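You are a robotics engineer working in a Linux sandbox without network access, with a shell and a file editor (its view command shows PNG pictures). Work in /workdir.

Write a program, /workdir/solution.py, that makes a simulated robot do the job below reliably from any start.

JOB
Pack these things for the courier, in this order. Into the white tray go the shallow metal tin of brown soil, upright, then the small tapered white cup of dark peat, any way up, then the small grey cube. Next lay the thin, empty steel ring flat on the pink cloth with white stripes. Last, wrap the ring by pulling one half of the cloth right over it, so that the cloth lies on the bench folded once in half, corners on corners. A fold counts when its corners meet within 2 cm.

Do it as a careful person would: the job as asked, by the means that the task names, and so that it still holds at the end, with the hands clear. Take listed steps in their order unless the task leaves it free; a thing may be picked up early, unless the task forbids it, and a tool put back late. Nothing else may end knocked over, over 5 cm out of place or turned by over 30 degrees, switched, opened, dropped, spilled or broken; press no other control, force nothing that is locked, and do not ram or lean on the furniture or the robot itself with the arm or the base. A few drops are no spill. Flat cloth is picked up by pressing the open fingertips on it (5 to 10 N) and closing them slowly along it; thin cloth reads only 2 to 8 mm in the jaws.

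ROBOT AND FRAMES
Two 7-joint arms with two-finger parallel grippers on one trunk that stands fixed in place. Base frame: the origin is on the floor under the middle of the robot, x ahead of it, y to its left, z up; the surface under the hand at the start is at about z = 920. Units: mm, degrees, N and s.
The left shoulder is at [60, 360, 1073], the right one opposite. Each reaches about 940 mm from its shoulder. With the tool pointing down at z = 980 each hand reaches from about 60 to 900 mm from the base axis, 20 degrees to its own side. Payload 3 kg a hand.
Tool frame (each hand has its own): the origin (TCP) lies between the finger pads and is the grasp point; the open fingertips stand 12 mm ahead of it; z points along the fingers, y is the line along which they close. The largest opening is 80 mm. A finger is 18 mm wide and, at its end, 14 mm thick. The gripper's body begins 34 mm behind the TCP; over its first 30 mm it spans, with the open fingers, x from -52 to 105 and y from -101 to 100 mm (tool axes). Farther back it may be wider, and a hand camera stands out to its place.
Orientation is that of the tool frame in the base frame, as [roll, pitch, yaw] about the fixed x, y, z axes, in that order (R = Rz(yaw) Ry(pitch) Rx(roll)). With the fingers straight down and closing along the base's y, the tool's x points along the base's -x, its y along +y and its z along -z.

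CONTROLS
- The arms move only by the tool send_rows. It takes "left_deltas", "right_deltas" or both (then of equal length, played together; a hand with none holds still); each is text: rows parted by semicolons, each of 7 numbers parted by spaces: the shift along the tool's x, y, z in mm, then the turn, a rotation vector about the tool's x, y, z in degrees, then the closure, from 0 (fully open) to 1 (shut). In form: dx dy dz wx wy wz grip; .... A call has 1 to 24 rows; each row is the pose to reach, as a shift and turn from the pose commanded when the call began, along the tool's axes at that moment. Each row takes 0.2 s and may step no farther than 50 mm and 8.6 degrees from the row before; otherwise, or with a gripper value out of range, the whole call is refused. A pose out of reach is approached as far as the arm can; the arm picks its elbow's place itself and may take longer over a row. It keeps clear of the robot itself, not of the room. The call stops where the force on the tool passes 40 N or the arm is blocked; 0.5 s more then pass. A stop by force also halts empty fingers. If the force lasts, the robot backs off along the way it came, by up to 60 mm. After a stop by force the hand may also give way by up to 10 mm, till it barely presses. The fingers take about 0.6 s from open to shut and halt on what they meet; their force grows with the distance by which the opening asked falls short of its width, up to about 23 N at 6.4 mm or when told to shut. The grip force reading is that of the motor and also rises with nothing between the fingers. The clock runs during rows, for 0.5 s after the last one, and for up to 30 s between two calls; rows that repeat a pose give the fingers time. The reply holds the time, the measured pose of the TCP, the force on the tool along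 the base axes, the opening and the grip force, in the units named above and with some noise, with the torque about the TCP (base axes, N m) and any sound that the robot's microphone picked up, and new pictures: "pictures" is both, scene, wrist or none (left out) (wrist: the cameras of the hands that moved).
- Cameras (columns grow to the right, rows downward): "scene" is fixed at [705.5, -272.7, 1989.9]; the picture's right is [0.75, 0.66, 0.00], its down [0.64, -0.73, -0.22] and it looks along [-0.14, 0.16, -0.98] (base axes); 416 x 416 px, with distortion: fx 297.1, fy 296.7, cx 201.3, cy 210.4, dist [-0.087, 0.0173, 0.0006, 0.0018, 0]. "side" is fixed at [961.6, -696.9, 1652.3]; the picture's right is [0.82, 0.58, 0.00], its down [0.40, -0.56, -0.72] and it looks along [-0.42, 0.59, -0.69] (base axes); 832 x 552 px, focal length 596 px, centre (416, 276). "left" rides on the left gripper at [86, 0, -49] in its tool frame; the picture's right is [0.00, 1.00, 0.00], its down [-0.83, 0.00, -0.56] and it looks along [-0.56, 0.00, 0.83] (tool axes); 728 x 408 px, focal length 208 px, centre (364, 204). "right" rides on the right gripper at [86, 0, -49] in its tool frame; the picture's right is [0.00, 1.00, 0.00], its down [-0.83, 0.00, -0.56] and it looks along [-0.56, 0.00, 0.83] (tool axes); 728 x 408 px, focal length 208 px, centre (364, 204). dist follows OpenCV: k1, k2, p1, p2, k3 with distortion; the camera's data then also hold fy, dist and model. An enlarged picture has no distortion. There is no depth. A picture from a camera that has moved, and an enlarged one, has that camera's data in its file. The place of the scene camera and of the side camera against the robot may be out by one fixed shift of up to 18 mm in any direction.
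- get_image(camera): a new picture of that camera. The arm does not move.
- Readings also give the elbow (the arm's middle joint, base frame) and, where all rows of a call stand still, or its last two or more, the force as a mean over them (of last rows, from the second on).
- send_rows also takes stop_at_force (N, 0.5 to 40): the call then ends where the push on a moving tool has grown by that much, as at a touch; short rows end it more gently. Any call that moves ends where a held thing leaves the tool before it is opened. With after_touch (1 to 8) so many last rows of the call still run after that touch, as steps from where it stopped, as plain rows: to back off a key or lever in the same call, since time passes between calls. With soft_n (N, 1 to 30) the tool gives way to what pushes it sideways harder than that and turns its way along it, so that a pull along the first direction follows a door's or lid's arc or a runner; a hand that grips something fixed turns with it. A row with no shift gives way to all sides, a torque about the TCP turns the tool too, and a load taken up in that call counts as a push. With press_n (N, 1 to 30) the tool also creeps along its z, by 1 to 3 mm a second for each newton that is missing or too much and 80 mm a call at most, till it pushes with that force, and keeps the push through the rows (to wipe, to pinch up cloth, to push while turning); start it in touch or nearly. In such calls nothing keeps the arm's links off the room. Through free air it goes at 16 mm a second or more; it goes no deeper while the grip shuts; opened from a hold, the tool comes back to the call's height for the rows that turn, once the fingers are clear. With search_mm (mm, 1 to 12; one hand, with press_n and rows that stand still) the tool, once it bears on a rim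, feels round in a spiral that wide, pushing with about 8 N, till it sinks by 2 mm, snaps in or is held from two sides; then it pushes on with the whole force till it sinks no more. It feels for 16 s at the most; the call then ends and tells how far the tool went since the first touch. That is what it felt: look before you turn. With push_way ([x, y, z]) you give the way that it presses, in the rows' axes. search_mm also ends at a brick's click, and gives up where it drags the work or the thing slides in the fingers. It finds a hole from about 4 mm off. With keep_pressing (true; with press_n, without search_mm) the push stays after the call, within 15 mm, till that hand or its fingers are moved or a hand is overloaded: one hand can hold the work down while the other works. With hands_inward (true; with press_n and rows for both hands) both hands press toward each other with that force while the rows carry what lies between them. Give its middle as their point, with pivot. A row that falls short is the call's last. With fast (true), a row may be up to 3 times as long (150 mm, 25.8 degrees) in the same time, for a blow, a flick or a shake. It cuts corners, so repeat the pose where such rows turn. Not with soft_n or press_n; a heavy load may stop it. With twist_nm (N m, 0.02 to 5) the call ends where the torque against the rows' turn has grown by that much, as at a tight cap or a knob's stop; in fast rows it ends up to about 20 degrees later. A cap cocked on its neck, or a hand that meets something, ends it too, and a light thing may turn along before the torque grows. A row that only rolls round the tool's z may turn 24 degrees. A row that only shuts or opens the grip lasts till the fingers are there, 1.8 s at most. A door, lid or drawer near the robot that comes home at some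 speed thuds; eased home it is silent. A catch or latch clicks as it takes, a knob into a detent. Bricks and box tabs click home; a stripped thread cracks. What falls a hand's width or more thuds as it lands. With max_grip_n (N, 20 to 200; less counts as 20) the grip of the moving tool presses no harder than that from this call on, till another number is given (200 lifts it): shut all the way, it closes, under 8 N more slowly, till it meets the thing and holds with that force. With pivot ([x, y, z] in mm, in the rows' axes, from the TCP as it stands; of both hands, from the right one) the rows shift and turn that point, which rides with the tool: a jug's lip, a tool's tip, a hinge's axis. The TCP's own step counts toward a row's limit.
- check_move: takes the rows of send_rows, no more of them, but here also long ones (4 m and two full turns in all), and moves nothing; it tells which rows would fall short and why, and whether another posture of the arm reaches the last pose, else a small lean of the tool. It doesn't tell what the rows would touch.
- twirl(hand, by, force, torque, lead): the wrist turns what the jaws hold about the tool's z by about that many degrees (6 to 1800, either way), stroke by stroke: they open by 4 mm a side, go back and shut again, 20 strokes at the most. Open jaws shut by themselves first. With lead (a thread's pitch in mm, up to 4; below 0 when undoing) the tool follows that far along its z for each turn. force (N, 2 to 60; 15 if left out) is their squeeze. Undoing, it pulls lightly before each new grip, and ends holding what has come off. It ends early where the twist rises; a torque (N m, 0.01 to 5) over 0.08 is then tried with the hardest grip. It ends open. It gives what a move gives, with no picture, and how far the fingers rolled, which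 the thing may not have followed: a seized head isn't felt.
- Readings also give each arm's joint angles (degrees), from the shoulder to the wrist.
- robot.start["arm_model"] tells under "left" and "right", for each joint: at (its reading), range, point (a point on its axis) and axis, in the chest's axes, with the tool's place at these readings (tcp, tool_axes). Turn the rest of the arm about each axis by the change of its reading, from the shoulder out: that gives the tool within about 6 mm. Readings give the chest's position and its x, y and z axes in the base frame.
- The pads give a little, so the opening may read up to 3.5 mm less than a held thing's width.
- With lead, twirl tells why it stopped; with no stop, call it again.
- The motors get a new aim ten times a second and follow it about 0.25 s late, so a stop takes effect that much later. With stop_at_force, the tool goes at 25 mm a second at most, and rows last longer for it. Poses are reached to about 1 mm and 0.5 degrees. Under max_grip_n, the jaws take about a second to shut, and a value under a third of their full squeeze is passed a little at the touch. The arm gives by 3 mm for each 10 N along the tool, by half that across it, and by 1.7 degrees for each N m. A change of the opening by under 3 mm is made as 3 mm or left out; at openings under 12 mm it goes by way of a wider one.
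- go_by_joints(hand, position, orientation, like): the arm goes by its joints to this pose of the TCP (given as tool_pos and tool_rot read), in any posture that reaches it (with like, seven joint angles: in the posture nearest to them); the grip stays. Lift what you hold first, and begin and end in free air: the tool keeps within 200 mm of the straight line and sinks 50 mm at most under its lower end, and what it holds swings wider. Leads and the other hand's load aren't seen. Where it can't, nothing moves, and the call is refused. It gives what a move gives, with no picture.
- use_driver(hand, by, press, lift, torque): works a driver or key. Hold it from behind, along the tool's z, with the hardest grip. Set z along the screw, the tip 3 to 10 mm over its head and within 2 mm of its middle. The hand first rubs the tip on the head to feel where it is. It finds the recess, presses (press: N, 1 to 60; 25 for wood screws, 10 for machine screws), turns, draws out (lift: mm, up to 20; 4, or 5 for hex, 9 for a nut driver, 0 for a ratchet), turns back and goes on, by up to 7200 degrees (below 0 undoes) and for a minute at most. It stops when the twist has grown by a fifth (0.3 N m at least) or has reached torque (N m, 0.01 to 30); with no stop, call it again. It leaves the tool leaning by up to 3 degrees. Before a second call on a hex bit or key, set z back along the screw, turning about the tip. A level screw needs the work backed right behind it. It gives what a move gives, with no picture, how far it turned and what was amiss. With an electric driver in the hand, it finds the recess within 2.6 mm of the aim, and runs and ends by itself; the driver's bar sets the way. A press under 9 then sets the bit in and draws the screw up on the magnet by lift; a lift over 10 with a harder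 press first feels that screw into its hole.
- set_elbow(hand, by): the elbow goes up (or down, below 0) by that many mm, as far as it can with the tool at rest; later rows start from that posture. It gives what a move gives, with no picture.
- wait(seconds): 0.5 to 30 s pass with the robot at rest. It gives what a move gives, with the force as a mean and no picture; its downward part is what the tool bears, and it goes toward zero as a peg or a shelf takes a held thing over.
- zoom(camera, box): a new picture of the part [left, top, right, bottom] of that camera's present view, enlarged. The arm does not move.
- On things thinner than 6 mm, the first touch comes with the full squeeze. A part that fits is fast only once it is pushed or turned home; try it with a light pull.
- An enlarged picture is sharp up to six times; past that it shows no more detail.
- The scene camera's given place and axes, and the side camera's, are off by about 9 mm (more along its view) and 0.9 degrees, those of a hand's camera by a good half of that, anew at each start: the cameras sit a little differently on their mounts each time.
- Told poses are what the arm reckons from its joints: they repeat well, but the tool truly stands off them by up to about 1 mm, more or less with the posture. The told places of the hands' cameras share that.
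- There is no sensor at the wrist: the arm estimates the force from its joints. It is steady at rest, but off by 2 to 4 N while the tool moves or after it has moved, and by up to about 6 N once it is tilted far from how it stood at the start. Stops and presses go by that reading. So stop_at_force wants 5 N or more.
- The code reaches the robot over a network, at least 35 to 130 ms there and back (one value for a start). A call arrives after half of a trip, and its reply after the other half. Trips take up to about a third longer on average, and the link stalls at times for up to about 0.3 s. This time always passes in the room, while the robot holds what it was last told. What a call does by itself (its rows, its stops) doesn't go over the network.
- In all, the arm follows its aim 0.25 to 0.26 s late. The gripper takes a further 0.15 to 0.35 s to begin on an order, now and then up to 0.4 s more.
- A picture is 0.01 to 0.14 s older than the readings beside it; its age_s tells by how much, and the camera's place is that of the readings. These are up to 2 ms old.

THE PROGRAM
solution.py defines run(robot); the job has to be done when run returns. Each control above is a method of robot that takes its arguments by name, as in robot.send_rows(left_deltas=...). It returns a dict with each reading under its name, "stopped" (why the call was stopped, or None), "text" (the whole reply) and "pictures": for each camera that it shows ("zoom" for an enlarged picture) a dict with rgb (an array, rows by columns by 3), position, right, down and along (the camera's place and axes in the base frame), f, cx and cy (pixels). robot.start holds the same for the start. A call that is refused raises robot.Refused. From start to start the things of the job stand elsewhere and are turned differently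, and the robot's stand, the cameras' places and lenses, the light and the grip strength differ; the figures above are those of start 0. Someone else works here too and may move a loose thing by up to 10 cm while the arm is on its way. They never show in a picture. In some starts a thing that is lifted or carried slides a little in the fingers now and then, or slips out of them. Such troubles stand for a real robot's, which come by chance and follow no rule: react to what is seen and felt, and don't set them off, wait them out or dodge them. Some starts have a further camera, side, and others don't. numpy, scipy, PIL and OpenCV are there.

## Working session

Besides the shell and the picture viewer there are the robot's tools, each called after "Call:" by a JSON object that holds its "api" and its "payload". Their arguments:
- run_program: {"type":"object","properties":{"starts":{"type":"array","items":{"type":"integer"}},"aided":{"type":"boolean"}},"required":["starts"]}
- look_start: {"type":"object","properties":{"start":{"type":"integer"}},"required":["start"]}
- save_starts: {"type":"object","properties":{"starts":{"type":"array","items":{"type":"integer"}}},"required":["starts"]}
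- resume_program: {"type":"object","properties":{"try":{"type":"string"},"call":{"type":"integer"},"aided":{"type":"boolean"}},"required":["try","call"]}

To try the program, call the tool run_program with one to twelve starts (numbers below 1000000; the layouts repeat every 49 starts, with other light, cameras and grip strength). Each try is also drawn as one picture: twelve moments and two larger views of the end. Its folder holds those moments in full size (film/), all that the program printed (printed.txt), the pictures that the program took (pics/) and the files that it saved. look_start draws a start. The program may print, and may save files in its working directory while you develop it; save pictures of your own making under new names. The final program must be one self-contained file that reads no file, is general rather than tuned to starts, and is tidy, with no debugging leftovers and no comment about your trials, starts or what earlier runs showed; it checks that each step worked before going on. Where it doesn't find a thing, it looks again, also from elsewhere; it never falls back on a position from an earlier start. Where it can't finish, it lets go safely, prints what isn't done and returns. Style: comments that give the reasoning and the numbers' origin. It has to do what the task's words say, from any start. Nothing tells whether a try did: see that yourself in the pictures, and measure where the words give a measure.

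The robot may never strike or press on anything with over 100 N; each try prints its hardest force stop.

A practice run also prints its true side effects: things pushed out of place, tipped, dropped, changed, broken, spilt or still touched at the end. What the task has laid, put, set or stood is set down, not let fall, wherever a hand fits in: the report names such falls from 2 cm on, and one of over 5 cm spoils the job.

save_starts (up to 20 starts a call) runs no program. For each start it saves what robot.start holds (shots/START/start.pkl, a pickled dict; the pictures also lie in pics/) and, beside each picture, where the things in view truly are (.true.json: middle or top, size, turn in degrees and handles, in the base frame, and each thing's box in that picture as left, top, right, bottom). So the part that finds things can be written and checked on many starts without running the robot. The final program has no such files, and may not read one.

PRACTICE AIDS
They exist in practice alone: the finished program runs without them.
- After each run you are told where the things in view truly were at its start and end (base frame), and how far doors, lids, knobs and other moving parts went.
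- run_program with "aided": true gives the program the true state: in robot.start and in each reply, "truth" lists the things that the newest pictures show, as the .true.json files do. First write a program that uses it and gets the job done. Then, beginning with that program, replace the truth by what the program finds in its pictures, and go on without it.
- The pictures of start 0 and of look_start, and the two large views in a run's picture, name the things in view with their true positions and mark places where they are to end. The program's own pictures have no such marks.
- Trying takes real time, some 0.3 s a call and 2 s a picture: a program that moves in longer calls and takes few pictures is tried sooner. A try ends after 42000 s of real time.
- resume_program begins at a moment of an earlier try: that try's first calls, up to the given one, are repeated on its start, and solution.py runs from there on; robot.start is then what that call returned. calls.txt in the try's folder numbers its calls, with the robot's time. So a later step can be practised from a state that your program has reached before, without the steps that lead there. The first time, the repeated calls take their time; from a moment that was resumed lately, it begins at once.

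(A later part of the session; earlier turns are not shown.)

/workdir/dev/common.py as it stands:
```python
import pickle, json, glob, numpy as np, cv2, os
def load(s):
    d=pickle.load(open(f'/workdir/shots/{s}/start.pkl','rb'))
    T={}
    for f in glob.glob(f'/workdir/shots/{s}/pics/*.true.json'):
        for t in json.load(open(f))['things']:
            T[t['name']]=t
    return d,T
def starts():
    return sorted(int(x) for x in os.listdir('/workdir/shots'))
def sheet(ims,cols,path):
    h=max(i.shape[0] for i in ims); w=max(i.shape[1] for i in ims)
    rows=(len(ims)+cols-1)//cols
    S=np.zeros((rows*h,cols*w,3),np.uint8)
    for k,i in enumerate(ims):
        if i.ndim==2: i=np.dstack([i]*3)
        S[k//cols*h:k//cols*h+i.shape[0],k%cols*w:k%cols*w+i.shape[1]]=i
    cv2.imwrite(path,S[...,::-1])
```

```bash
cd /workdir/dev; python3 -c "
from common import *
N=['wet soil tin','peat crucible','test mortar cube','specimen ring','sample tray','dish cloth']
names=set()
for s in starts():
    d,T=load(s)
    names|=set(T)
    print(s,' '.join('%s(%d,%d)'%(n.split()[-1][:4],*T[n]['centre'][:2]) if n in T else n+' MISSING' for n in N), T['sample tray']['yaw'], T['island right side']['yaw'],T['island right side']['top'])
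print(names)
print({n:set(tuple(load(s)[1][n].get('size',())) for s in starts() if n in load(s)[1]) for n in N})
ims=[load(s)[0]['pictures']['scene']['rgb'] for s in starts()]
sheet(ims[:20],5,'../view/s0.png'); sheet(ims[20:],5,'../view/s1.png')
"
```

```text
0 tin(763,356) cruc(462,81) cube(701,192) ring(659,-436) tray(783,69) clot(523,-129) 133.0 -135.0 [636.0, -141.0, 920.0]
1 tin(386,203) cruc(416,130) cube(422,290) ring(817,20) tray(569,159) clot(511,-121) 4.0 -90.0 [600.0, -50.0, 920.0]
2 tin(383,345) cruc(445,141) cube(394,232) ring(849,-76) tray(600,225) clot(561,-71) 91.0 -90.0 [650.0, 0.0, 920.0]
3 tin(355,73) cruc(333,209) cube(488,39) ring(711,-220) tray(579,181) clot(511,-171) -177.0 -90.0 [600.0, -100.0, 920.0]
4 tin(771,296) cruc(655,-62) cube(653,192) ring(618,-486) tray(779,22) clot(523,-199) -137.0 -135.0 [636.0, -212.0, 920.0]
5 tin(435,191) cruc(359,47) cube(424,267) ring(767,125) tray(605,225) clot(561,-121) -177.0 -90.0 [650.0, -50.0, 920.0]
6 tin(341,278) cruc(321,138) cube(431,116) ring(814,-5) tray(575,180) clot(511,-121) -90.0 -90.0 [600.0, -50.0, 920.0]
7 tin(370,146) cruc(322,54) cube(415,290) ring(821,-251) tray(565,207) clot(511,-121) -84.0 -90.0 [600.0, -50.0, 920.0]
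8 tin(427,231) cruc(442,126) cube(399,320) ring(762,41) tray(604,269) clot(561,-71) 176.0 -90.0 [650.0, 0.0, 920.0]
9 tin(386,245) cruc(381,94) cube(486,290) ring(873,-73) tray(632,190) clot(561,-121) 171.0 -90.0 [650.0, -50.0, 920.0]
10 tin(507,245) cruc(431,244) cube(434,129) ring(849,-229) tray(666,157) clot(611,-121) 108.0 -90.0 [700.0, -50.0, 920.0]
11 tin(756,366) cruc(583,92) cube(713,268) ring(836,-190) tray(817,63) clot(523,-129) 135.0 -135.0 [636.0, -141.0, 920.0]
12 tin(581,191) cruc(496,105) cube(663,325) ring(545,-333) tray(760,75) clot(452,-129) 135.0 -135.0 [566.0, -141.0, 920.0]
13 tin(325,236) cruc(307,128) cube(391,126) ring(810,-116) tray(546,180) clot(511,-121) -90.0 -90.0 [600.0, -50.0, 920.0]
14 tin(454,220) cruc(379,135) cube(472,340) ring(820,-98) tray(615,222) clot(561,-71) 85.0 -90.0 [650.0, 0.0, 920.0]
15 tin(387,73) cruc(267,135) cube(277,252) ring(724,-166) tray(526,215) clot(461,-121) -167.0 -90.0 [550.0, -50.0, 920.0]
16 tin(704,205) cruc(579,120) cube(705,374) ring(677,-226) tray(715,12) clot(452,-129) -47.0 -135.0 [566.0, -141.0, 920.0]
17 tin(333,207) cruc(420,98) cube(320,101) ring(816,-229) tray(570,180) clot(511,-121) -90.0 -90.0 [600.0, -50.0, 920.0]
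18 tin(388,261) cruc(468,139) cube(373,395) ring(810,-176) tray(622,230) clot(561,-71) -90.0 -90.0 [650.0, 0.0, 920.0]
19 tin(387,118) cruc(471,96) cube(488,240) ring(850,-138) tray(636,105) clot(561,-171) -168.0 -90.0 [650.0, -100.0, 920.0]
20 tin(488,199) cruc(399,93) cube(390,209) ring(872,-90) tray(631,180) clot(561,-121) -90.0 -90.0 [650.0, -50.0, 920.0]
21 tin(377,262) cruc(370,46) cube(367,371) ring(844,-150) tray(539,69) clot(561,-221) 75.0 -90.0 [650.0, -150.0, 920.0]
22 tin(387,197) cruc(410,94) cube(448,290) ring(785,-259) tray(591,180) clot(561,-121) -90.0 -90.0 [650.0, -50.0, 920.0]
23 tin(418,194) cruc(413,81) cube(385,302) ring(875,-11) tray(612,180) clot(561,-121) -90.0 -90.0 [650.0, -50.0, 920.0]
24 tin(432,154) cruc(516,31) cube(519,240) ring(850,-196) tray(682,141) clot(611,-171) -168.0 -90.0 [700.0, -100.0, 920.0]
25 tin(340,225) cruc(316,-4) cube(426,290) ring(719,-196) tray(564,196) clot(511,-121) 3.0 -90.0 [600.0, -50.0, 920.0]
26 tin(488,199) cruc(480,108) cube(536,290) ring(838,-244) tray(687,208) clot(611,-121) 110.0 -90.0 [700.0, -50.0, 920.0]
27 tin(442,91) cruc(365,-13) cube(375,398) ring(726,0) tray(580,63) clot(561,-221) -90.0 -90.0 [650.0, -150.0, 920.0]
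28 tin(474,198) cruc(380,78) cube(374,509) ring(855,-251) tray(643,145) clot(561,-121) 87.0 -90.0 [650.0, -50.0, 920.0]
29 tin(364,201) cruc(476,-4) cube(365,381) ring(861,-312) tray(621,121) clot(561,-221) 83.0 -90.0 [650.0, -150.0, 920.0]
30 tin(369,325) cruc(382,199) cube(442,301) ring(760,-100) tray(581,255) clot(561,-71) -87.0 -90.0 [650.0, 0.0, 920.0]
31 tin(432,143) cruc(362,-44) cube(391,298) ring(826,-204) tray(621,208) clot(561,-121) -86.0 -90.0 [650.0, -50.0, 920.0]
32 tin(382,339) cruc(399,163) cube(414,248) ring(854,-156) tray(612,204) clot(561,-121) -100.0 -90.0 [650.0, -50.0, 920.0]
33 tin(378,126) cruc(460,229) cube(375,207) ring(822,58) tray(630,183) clot(561,-121) -65.0 -90.0 [650.0, -50.0, 920.0]
34 tin(330,265) cruc(322,100) cube(341,503) ring(732,19) tray(535,146) clot(511,-121) -83.0 -90.0 [600.0, -50.0, 920.0]
35 tin(624,248) cruc(561,178) cube(724,321) ring(713,-243) tray(731,112) clot(523,-58) -143.0 -135.0 [636.0, -71.0, 920.0]
36 tin(372,377) cruc(406,175) cube(486,175) ring(873,-50) tray(633,230) clot(561,-71) -90.0 -90.0 [650.0, 0.0, 920.0]
37 tin(443,220) cruc(410,146) cube(471,290) ring(860,-58) tray(613,180) clot(561,-121) -90.0 -90.0 [650.0, -50.0, 920.0]
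38 tin(527,152) cruc(684,166) cube(668,278) ring(621,-339) tray(779,41) clot(523,-129) -135.0 -135.0 [636.0, -141.0, 920.0]
39 tin(469,110) cruc(416,-156) cube(492,202) ring(826,-34) tray(656,144) clot(611,-171) 2.0 -90.0 [700.0, -100.0, 920.0]
{'sample tray', 'island right side', 'specimen ring', 'rubber bung', 'dish cloth', 'red clay sample bag', 'peat crucible', 'test mortar cube', 'wet soil tin', 'rubber stamp'}
{'wet soil tin': {(60.0, 60.0, 28.0)}, 'peat crucible': {(46.0, 44.0, 40.0)}, 'test mortar cube': {(50.0, 50.0, 50.0)}, 'specimen ring': {(64.0, 64.0, 20.0)}, 'sample tray': {(190.0, 170.0, 30.0)}, 'dish cloth': {()}}
```

View /workdir/view/s0.png

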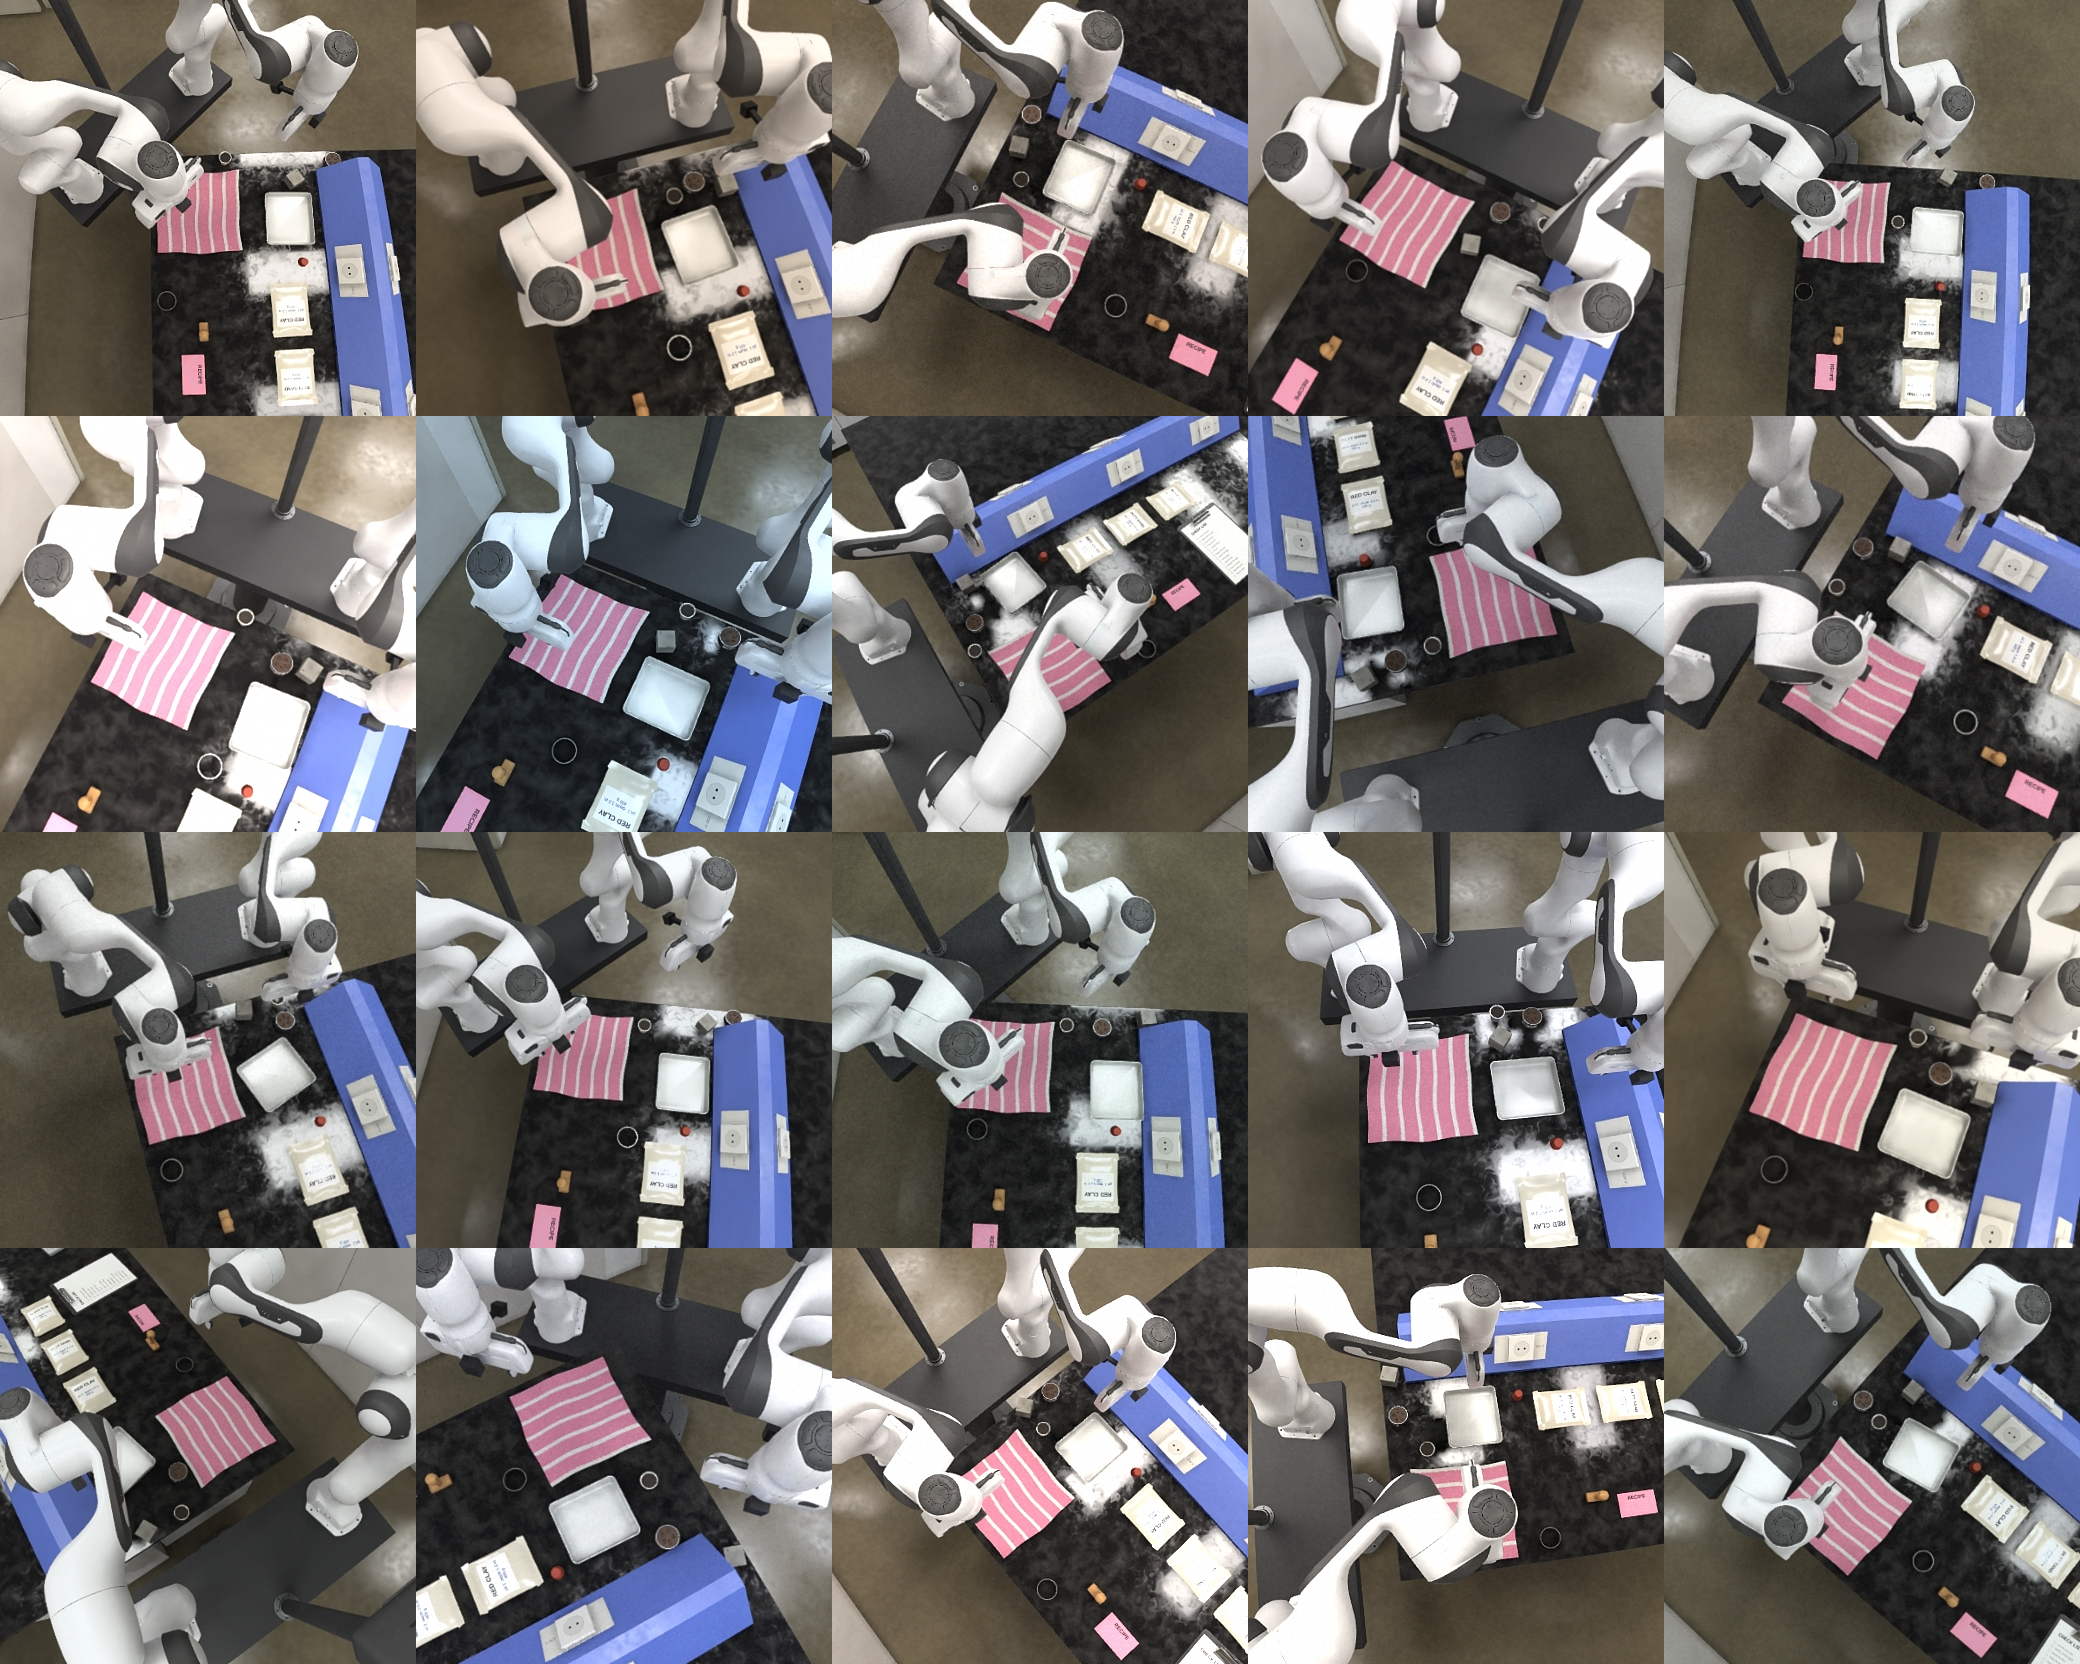

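```bash
cd /workdir/dev; python3 -c "
from common import *
ims=[load(s)[0]['pictures']['side']['rgb'] for s in [1,4,27,28,34,39]]
sheet(ims,2,'../view/a.png')
ims=[load(s)[0]['pictures']['left']['rgb'] for s in [1,14,30,32,20,22]]
sheet(ims,2,'../view/b.png')
"
```

```text
(no output)
```

View /workdir/view/a.png

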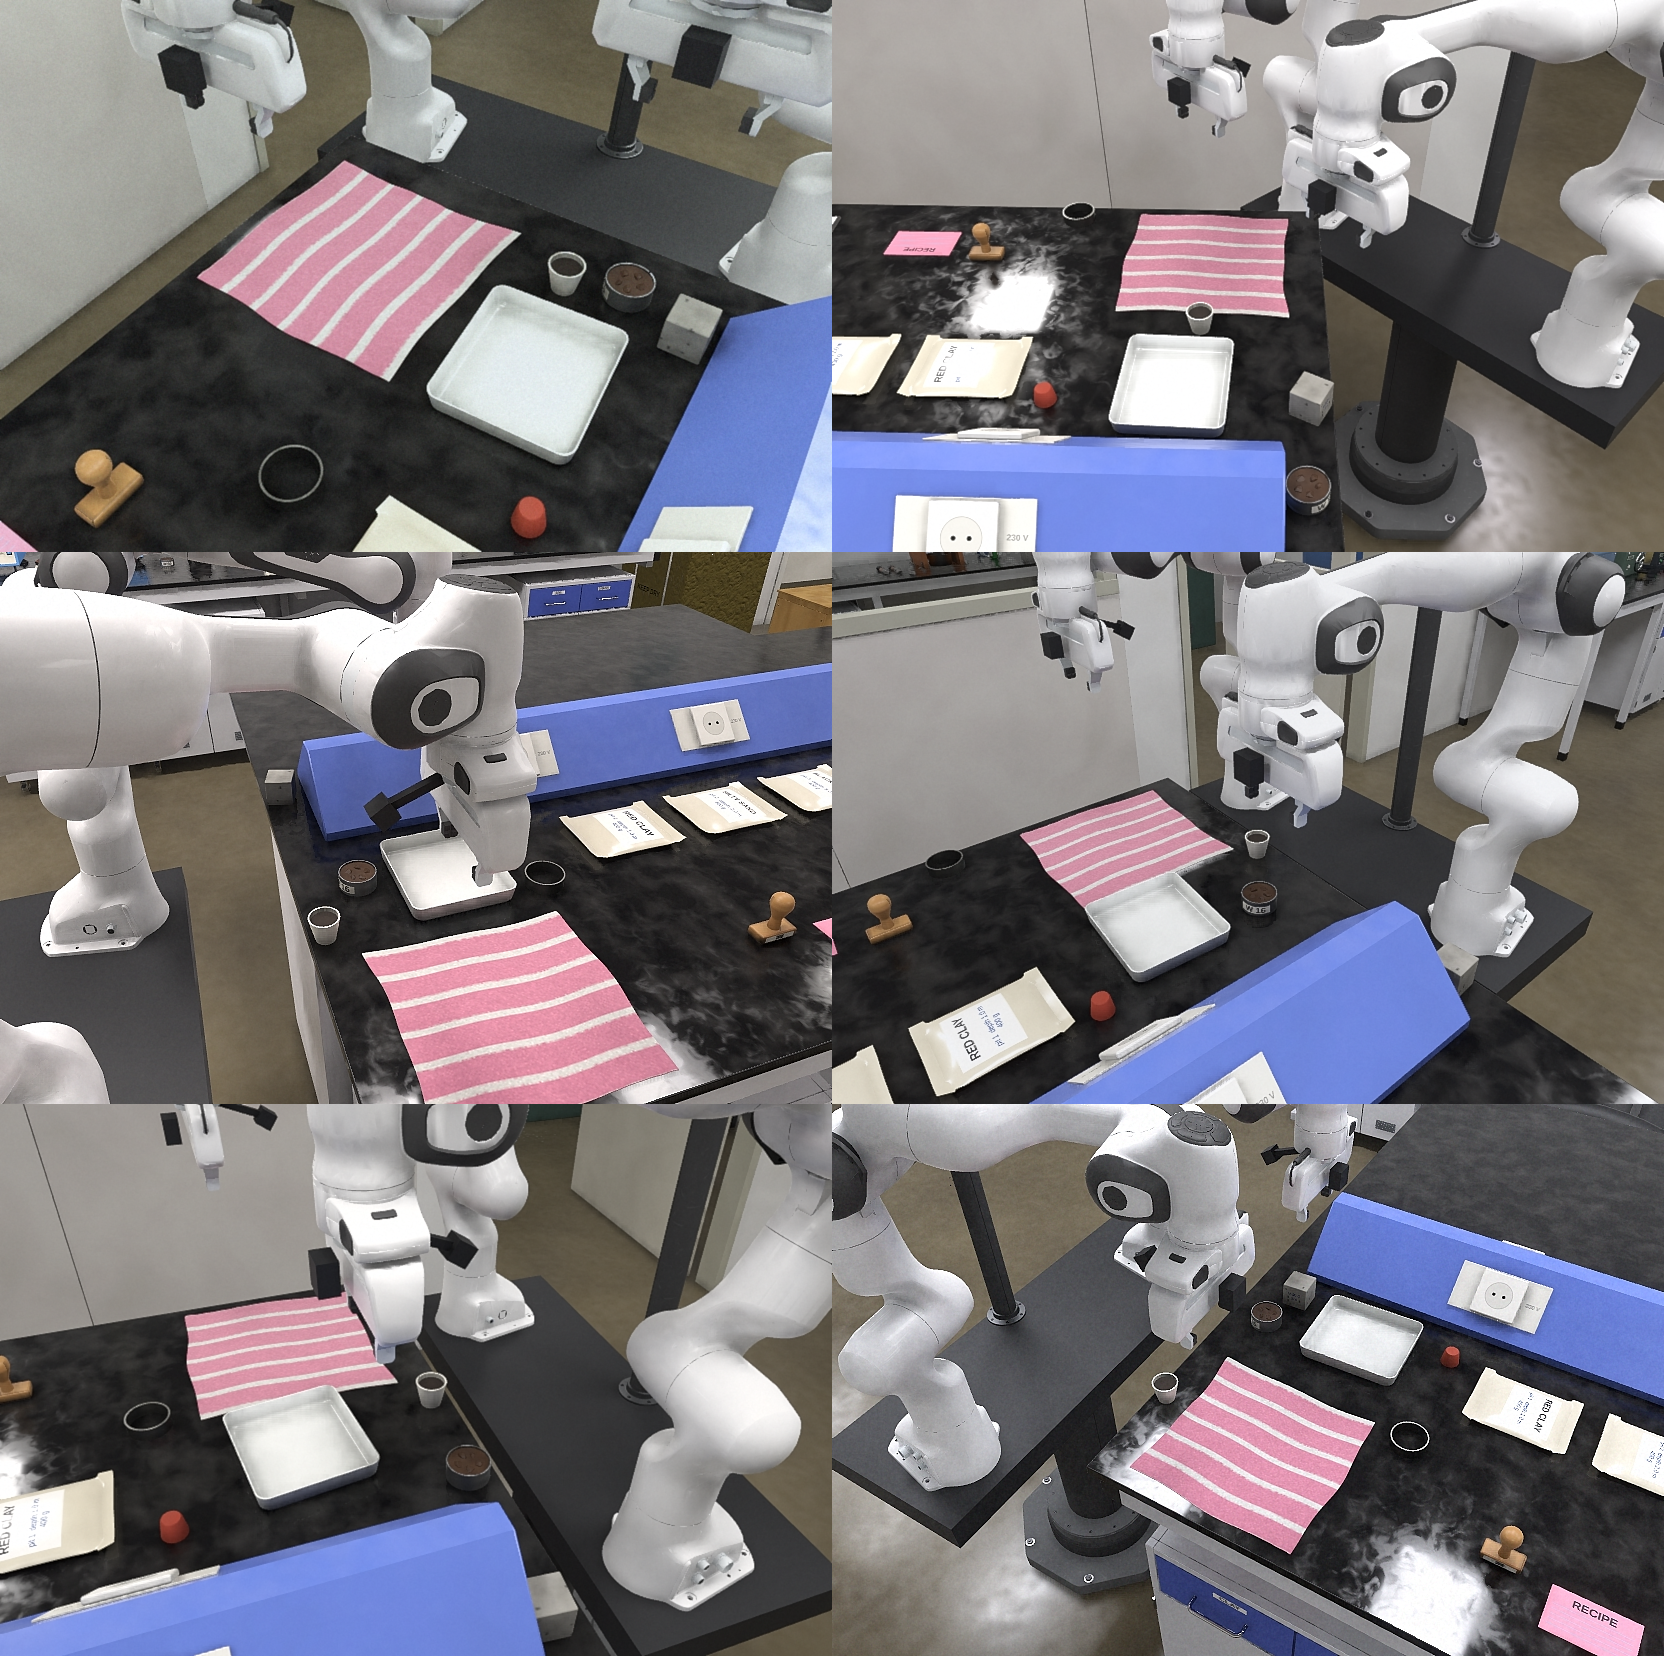

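View /workdir/view/b.png

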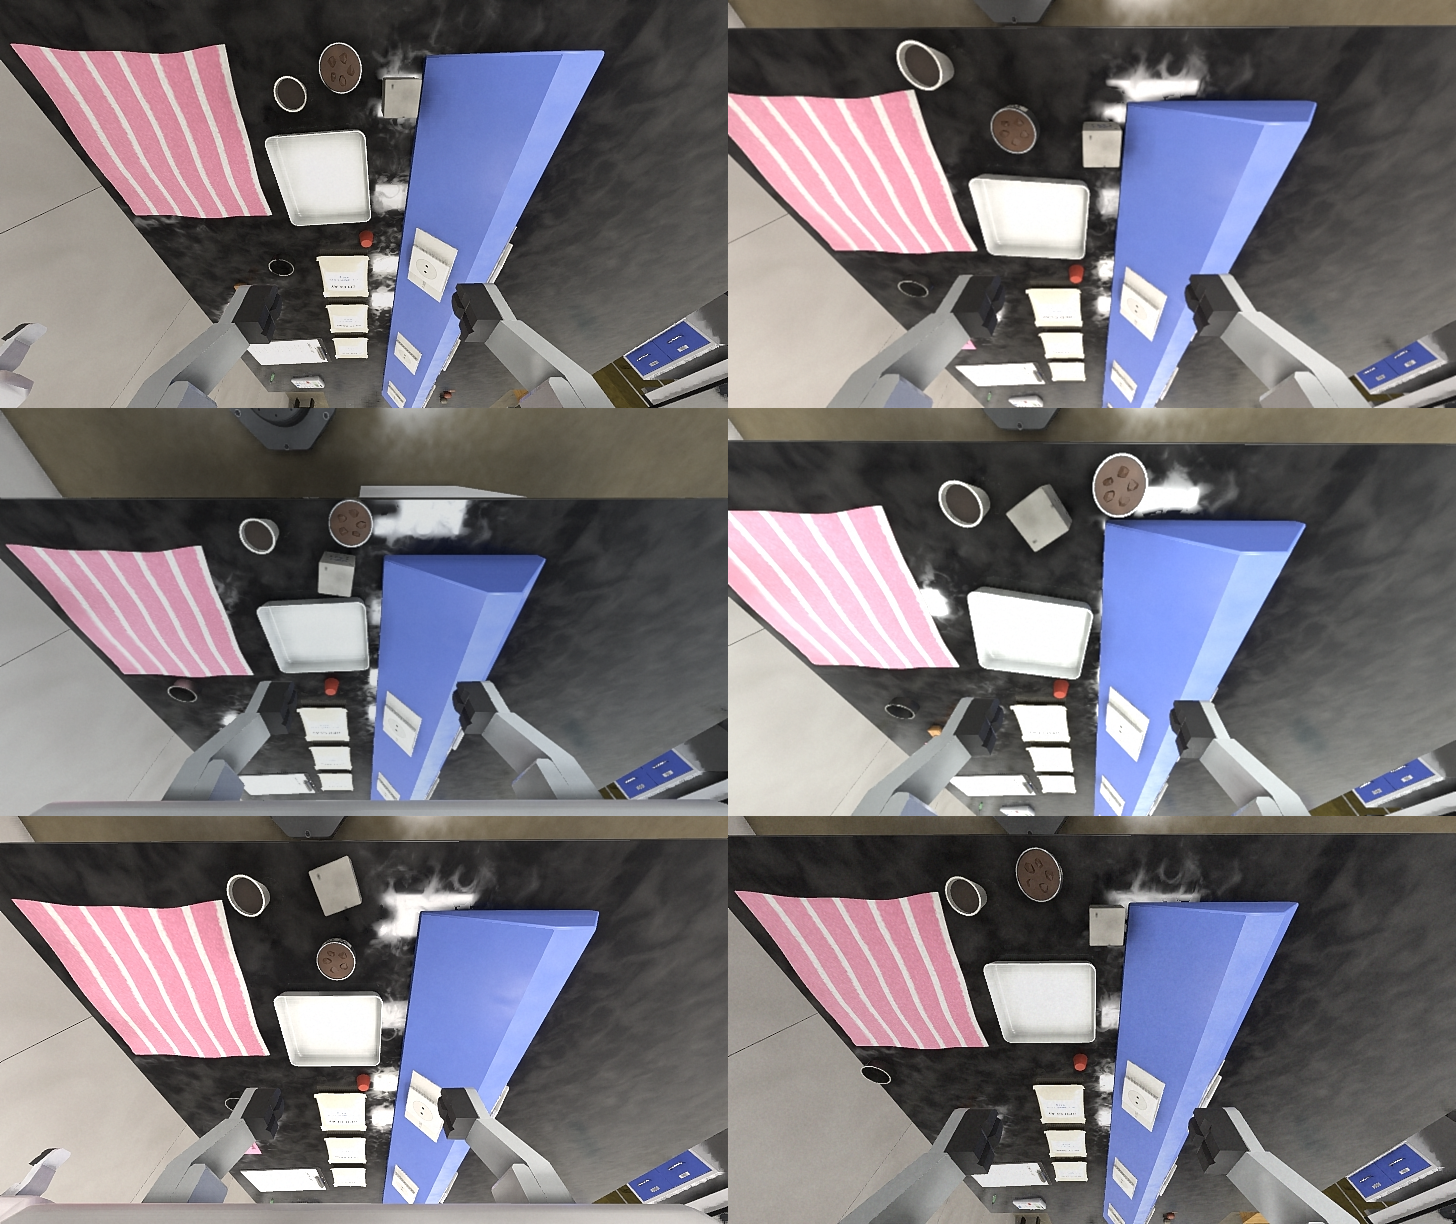

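```bash
cd /workdir
cat > solution.py <<'E'
import numpy as np, time, os, pickle
from scipy.spatial.transform import Rotation as Rot
def pose(r,h):
    return np.array(r[h+'_tool_pos'],float), Rot.from_euler('xyz',r[h+'_tool_rot'],degrees=True).as_matrix()
def down(yaw=0,tilt=0):
    return Rot.from_euler('z',yaw,degrees=True).as_matrix()@np.diag([-1.,1,-1])@Rot.from_euler('y',tilt,degrees=True).as_matrix()
def run(robot):
    print(os.getcwd(), [m for m in dir(robot) if not m.startswith('_')])
    S={'r':robot.start}
    def move(h,p,R,g=0,step=40,**k):
        p0,R0=pose(S['r'],h)
        d=R0.T@(np.array(p)-p0); w=Rot.from_matrix(R0.T@R).as_rotvec(degrees=True)
        n=int(max(np.linalg.norm(d)/step,np.linalg.norm(w)/8))+1
        rows=';'.join(' '.join('%.2f'%x for x in [*(d*i/n),*(w*i/n),g]) for i in range(1,n+1))
        t=time.time()
        c=robot.check_move(**{h+'_deltas':rows})
        print('CHECK',{a:b for a,b in c.items()},time.time()-t)
        t=time.time()
        r=robot.send_rows(**{h+'_deltas':rows},**k)
        S['r']=r
        p1,R1=pose(r,h)
        print('MOVE',h,p,n,'err',(p1-p).round(1),Rot.from_matrix(R1.T@R).as_rotvec(degrees=True).round(2),'wall %.1f'%(time.time()-t),r['stopped'],r['clock'],r[h+'_joint angles'],r[h+'_force'])
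        return r
    def pic(c):
        t=time.time(); r=robot.get_image(camera=c); print('PIC',c,list(r),r['text'][:300],'wall %.1f'%(time.time()-t)); return r
    def zoom(c,b):
        t=time.time(); r=robot.zoom(camera=c,box=b); p=r['pictures']['zoom']; print('ZOOM',c,b,{a:(v.shape if a=='rgb' else v) for a,v in p.items()},r['text'][:300],'wall %.1f'%(time.time()-t)); return r
    r=move('left',[560,220,1200],down(0,34),pictures='wrist')
    print(r['text']); print(list(r)); print(r.get('truth'))
    r=move('right',[620,-150,1200],down(0,34),pictures='wrist')
    zoom('left',[264,104,464,304]); zoom('left',[0,0,728,408]); zoom('scene',[200,130,340,270]); zoom('scene',[0,0,416,416]); pic('scene')
    r=move('right',[400,-400,1200],down(0,0))
    r=move('left',[386,203,1060],down(0,0),pictures='wrist')
    r=move('left',[386,203,990],down(0,0),pictures='both')
    r=move('left',[386,203,1150],down(-90,0),pictures='wrist')
    r=move('left',[386,203,1150],down(-180,0),pictures='wrist')
    r=move('left',[386,203,1150],down(-270,0))
    print(r['text'])
    r=move('right',[900,0,1100],down(0,0),pictures='wrist')
    print(r['text'])
E
```

```text
(no output)
```

Call:
{"api": "run_program", "payload": {"starts": [1], "aided": true}}

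```text
start 1: the program ran to its end; ended at 25 s after 23 calls; force stops 0; side effects: none; picture: runs/003_start1/film.png
truly, at the start (base frame, mm): wet soil tin middle [386.0, 203.0, 934.0], turned 9.0 degrees; sample tray middle [569.0, 159.0, 935.0], turned 4.0 degrees; peat crucible middle [416.0, 130.0, 940.0], turned 168.0 degrees; test mortar cube middle [422.0, 290.0, 945.0], turned -90.0 degrees; specimen ring middle [817.0, 20.0, 930.0], turned -51.0 degrees; dish cloth middle [511.0, -121.0, 921.0], its own corners [[355.0, 37.0, 921.0], [353.0, -265.0, 921.0], [657.0, -274.0, 921.0], [659.0, 29.0, 921.0]], 100% lying open; island right side top [600.0, -50.0, 920.0], turned -90.0 degrees; rubber stamp middle [930.0, -120.0, 959.0], turned 0.0 degrees; rubber bung middle [725.0, 240.0, 934.0], turned -90.0 degrees
truly, at the end (base frame, mm): wet soil tin middle [386.0, 203.0, 934.0], turned 9.0 degrees; sample tray middle [569.0, 159.0, 935.0], turned 4.0 degrees; peat crucible middle [416.0, 130.0, 940.0], turned 168.0 degrees; test mortar cube middle [422.0, 290.0, 945.0], turned -90.0 degrees; specimen ring middle [817.0, 20.0, 930.0], turned -51.0 degrees; dish cloth middle [511.0, -121.0, 921.0], its own corners [[355.0, 37.0, 921.0], [353.0, -265.0, 921.0], [657.0, -274.0, 921.0], [659.0, 29.0, 921.0]], 100% lying open; island right side top [600.0, -50.0, 920.0], turned -90.0 degrees; rubber stamp middle [930.0, -120.0, 959.0], turned 0.0 degrees; red clay sample bag middle [870.0, 180.0, 929.0]; index card middle [1070.0, -160.0, 921.0], turned 0.0 degrees; rubber bung middle [725.0, 240.0, 934.0], turned -90.0 degrees
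hort': 'row 13, 14, 15, 16, 17 (row 13: the arm is stretched; short by 11.0 mm and 0.0 degrees; no clear posture reaches the last pose from here)', 'truth': [{'name': 'wet soil tin', 'centre': [386.0, 203.0, 934.0], 'size': [60.0, 60.0, 28.0], 'yaw': 9.0, 'tilt': 0, 'foot_top_z': [920.0, 948.0]}, {'name': 'sample tray', 'centre': [569.0, 159.0, 935.0], 'size': [190.0, 170.0, 30.0], 'yaw': 4.0, 'tilt': 0, 'foot_top_z': [920.0, 950.0]}, {'name': 'peat crucible', 'centre': [416.0, 130.0, 940.0], 'size': [46.0, 44.0, 40.0], 'yaw': 168.0, 'tilt': 0, 'foot_top_z': [920.0, 960.0]}, {'name': 'test mortar cube', 'centre': [422.0, 290.0, 945.0], 'size': [50.0, 50.0, 50.0], 'yaw': -90.0, 'tilt': 0, 'foot_top_z': [920.0, 970.0]}, {'name': 'specimen ring', 'centre': [817.0, 20.0, 930.0], 'size': [64.0, 64.0, 20.0], 'yaw': -51.0, 'tilt': 0, 'foot_top_z': [920.0, 940.0]}, {'name': 'dish cloth', 'centre': [511.0, -121.0, 921.0], 'corners': [[657.0, -274.0, 921.0], [659.0, 29.0, 921.0], [355.0, 37.0, 921.0], [353.0, -265.0, 921.0]], 'top_z': 923.0, 'own_corners': [[355.0, 37.0, 921.0], [353.0, -265.0, 921.0], [657.0, -274.0, 921.0], [659.0, 29.0, 921.0]], 'lies_open': 1.0}, {'name': 'island right side', 'top': [600.0, -50.0, 920.0], 'size': [400.0, 440.0], 'yaw': -90.0}, {'name': 'rubber bung', 'centre': [725.0, 240.0, 934.0], 'size': [34.0, 34.0, 28.0], 'yaw': -90.0, 'tilt': 0, 'foot_top_z': [920.0, 948.0]}], 'pictures': {}} 1.6410307884216309
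MOVE right [900, 0, 1100] 17 err [-125.2 -101.4   25.7] [ 0.4  0.3 -0.5] wall 14.8 None 24.8 [17.0, 52.9, 8.9, 29.5, -6.9, 97.5, 21.9] [-1.7, 0.6, -1.9]
clock: 24.8
left_tool_pos: [385.9, 203.2, 1150.5]
left_tool_rot: [-179.9, 0.3, -89.8]
left_force: [0.0, -1.4, -0.9]
left_torque: [0.36, -0.14, -0.07]
left_grip_width: 80.0
left_grasp_force: 0.0
left_joint angles: [89.4, -56.8, -44.8, 138.0, -36.4, 89.6, -208.6]
left_elbow: [116.0, 593.0, 1295.0]
right_tool_pos: [774.8, -101.4, 1125.7]
right_tool_rot: [179.6, 0.3, 179.5]
right_force: [-1.7, 0.6, -1.9]
right_torque: [-0.02, -0.08, -0.01]
right_grip_width: 80.0
right_grasp_force: 0.0
right_joint angles: [17.0, 52.9, 8.9, 29.5, -6.9, 97.5, 21.9]
right_elbow: [344.0, -260.0, 1198.1]
right hand out of reach, approached as far as the arm can: row 13 (row 13: the arm is stretched; short by 11.0 mm and 0.0 degrees)
right joints allow a turn about the tool's z of: [100.0, -230.0]
chest position: [-0.1, 0.1, 1073.0]
chest axes: [[1.0, 0.0001, 0.0001], [-0.0001, 1.0, 0.0], [-0.0001, 0.0, 1.0]]
```

```bash
cd /workdir; ls
```

```text
dev
pics
runs
shots
solution.py
start0
view
```

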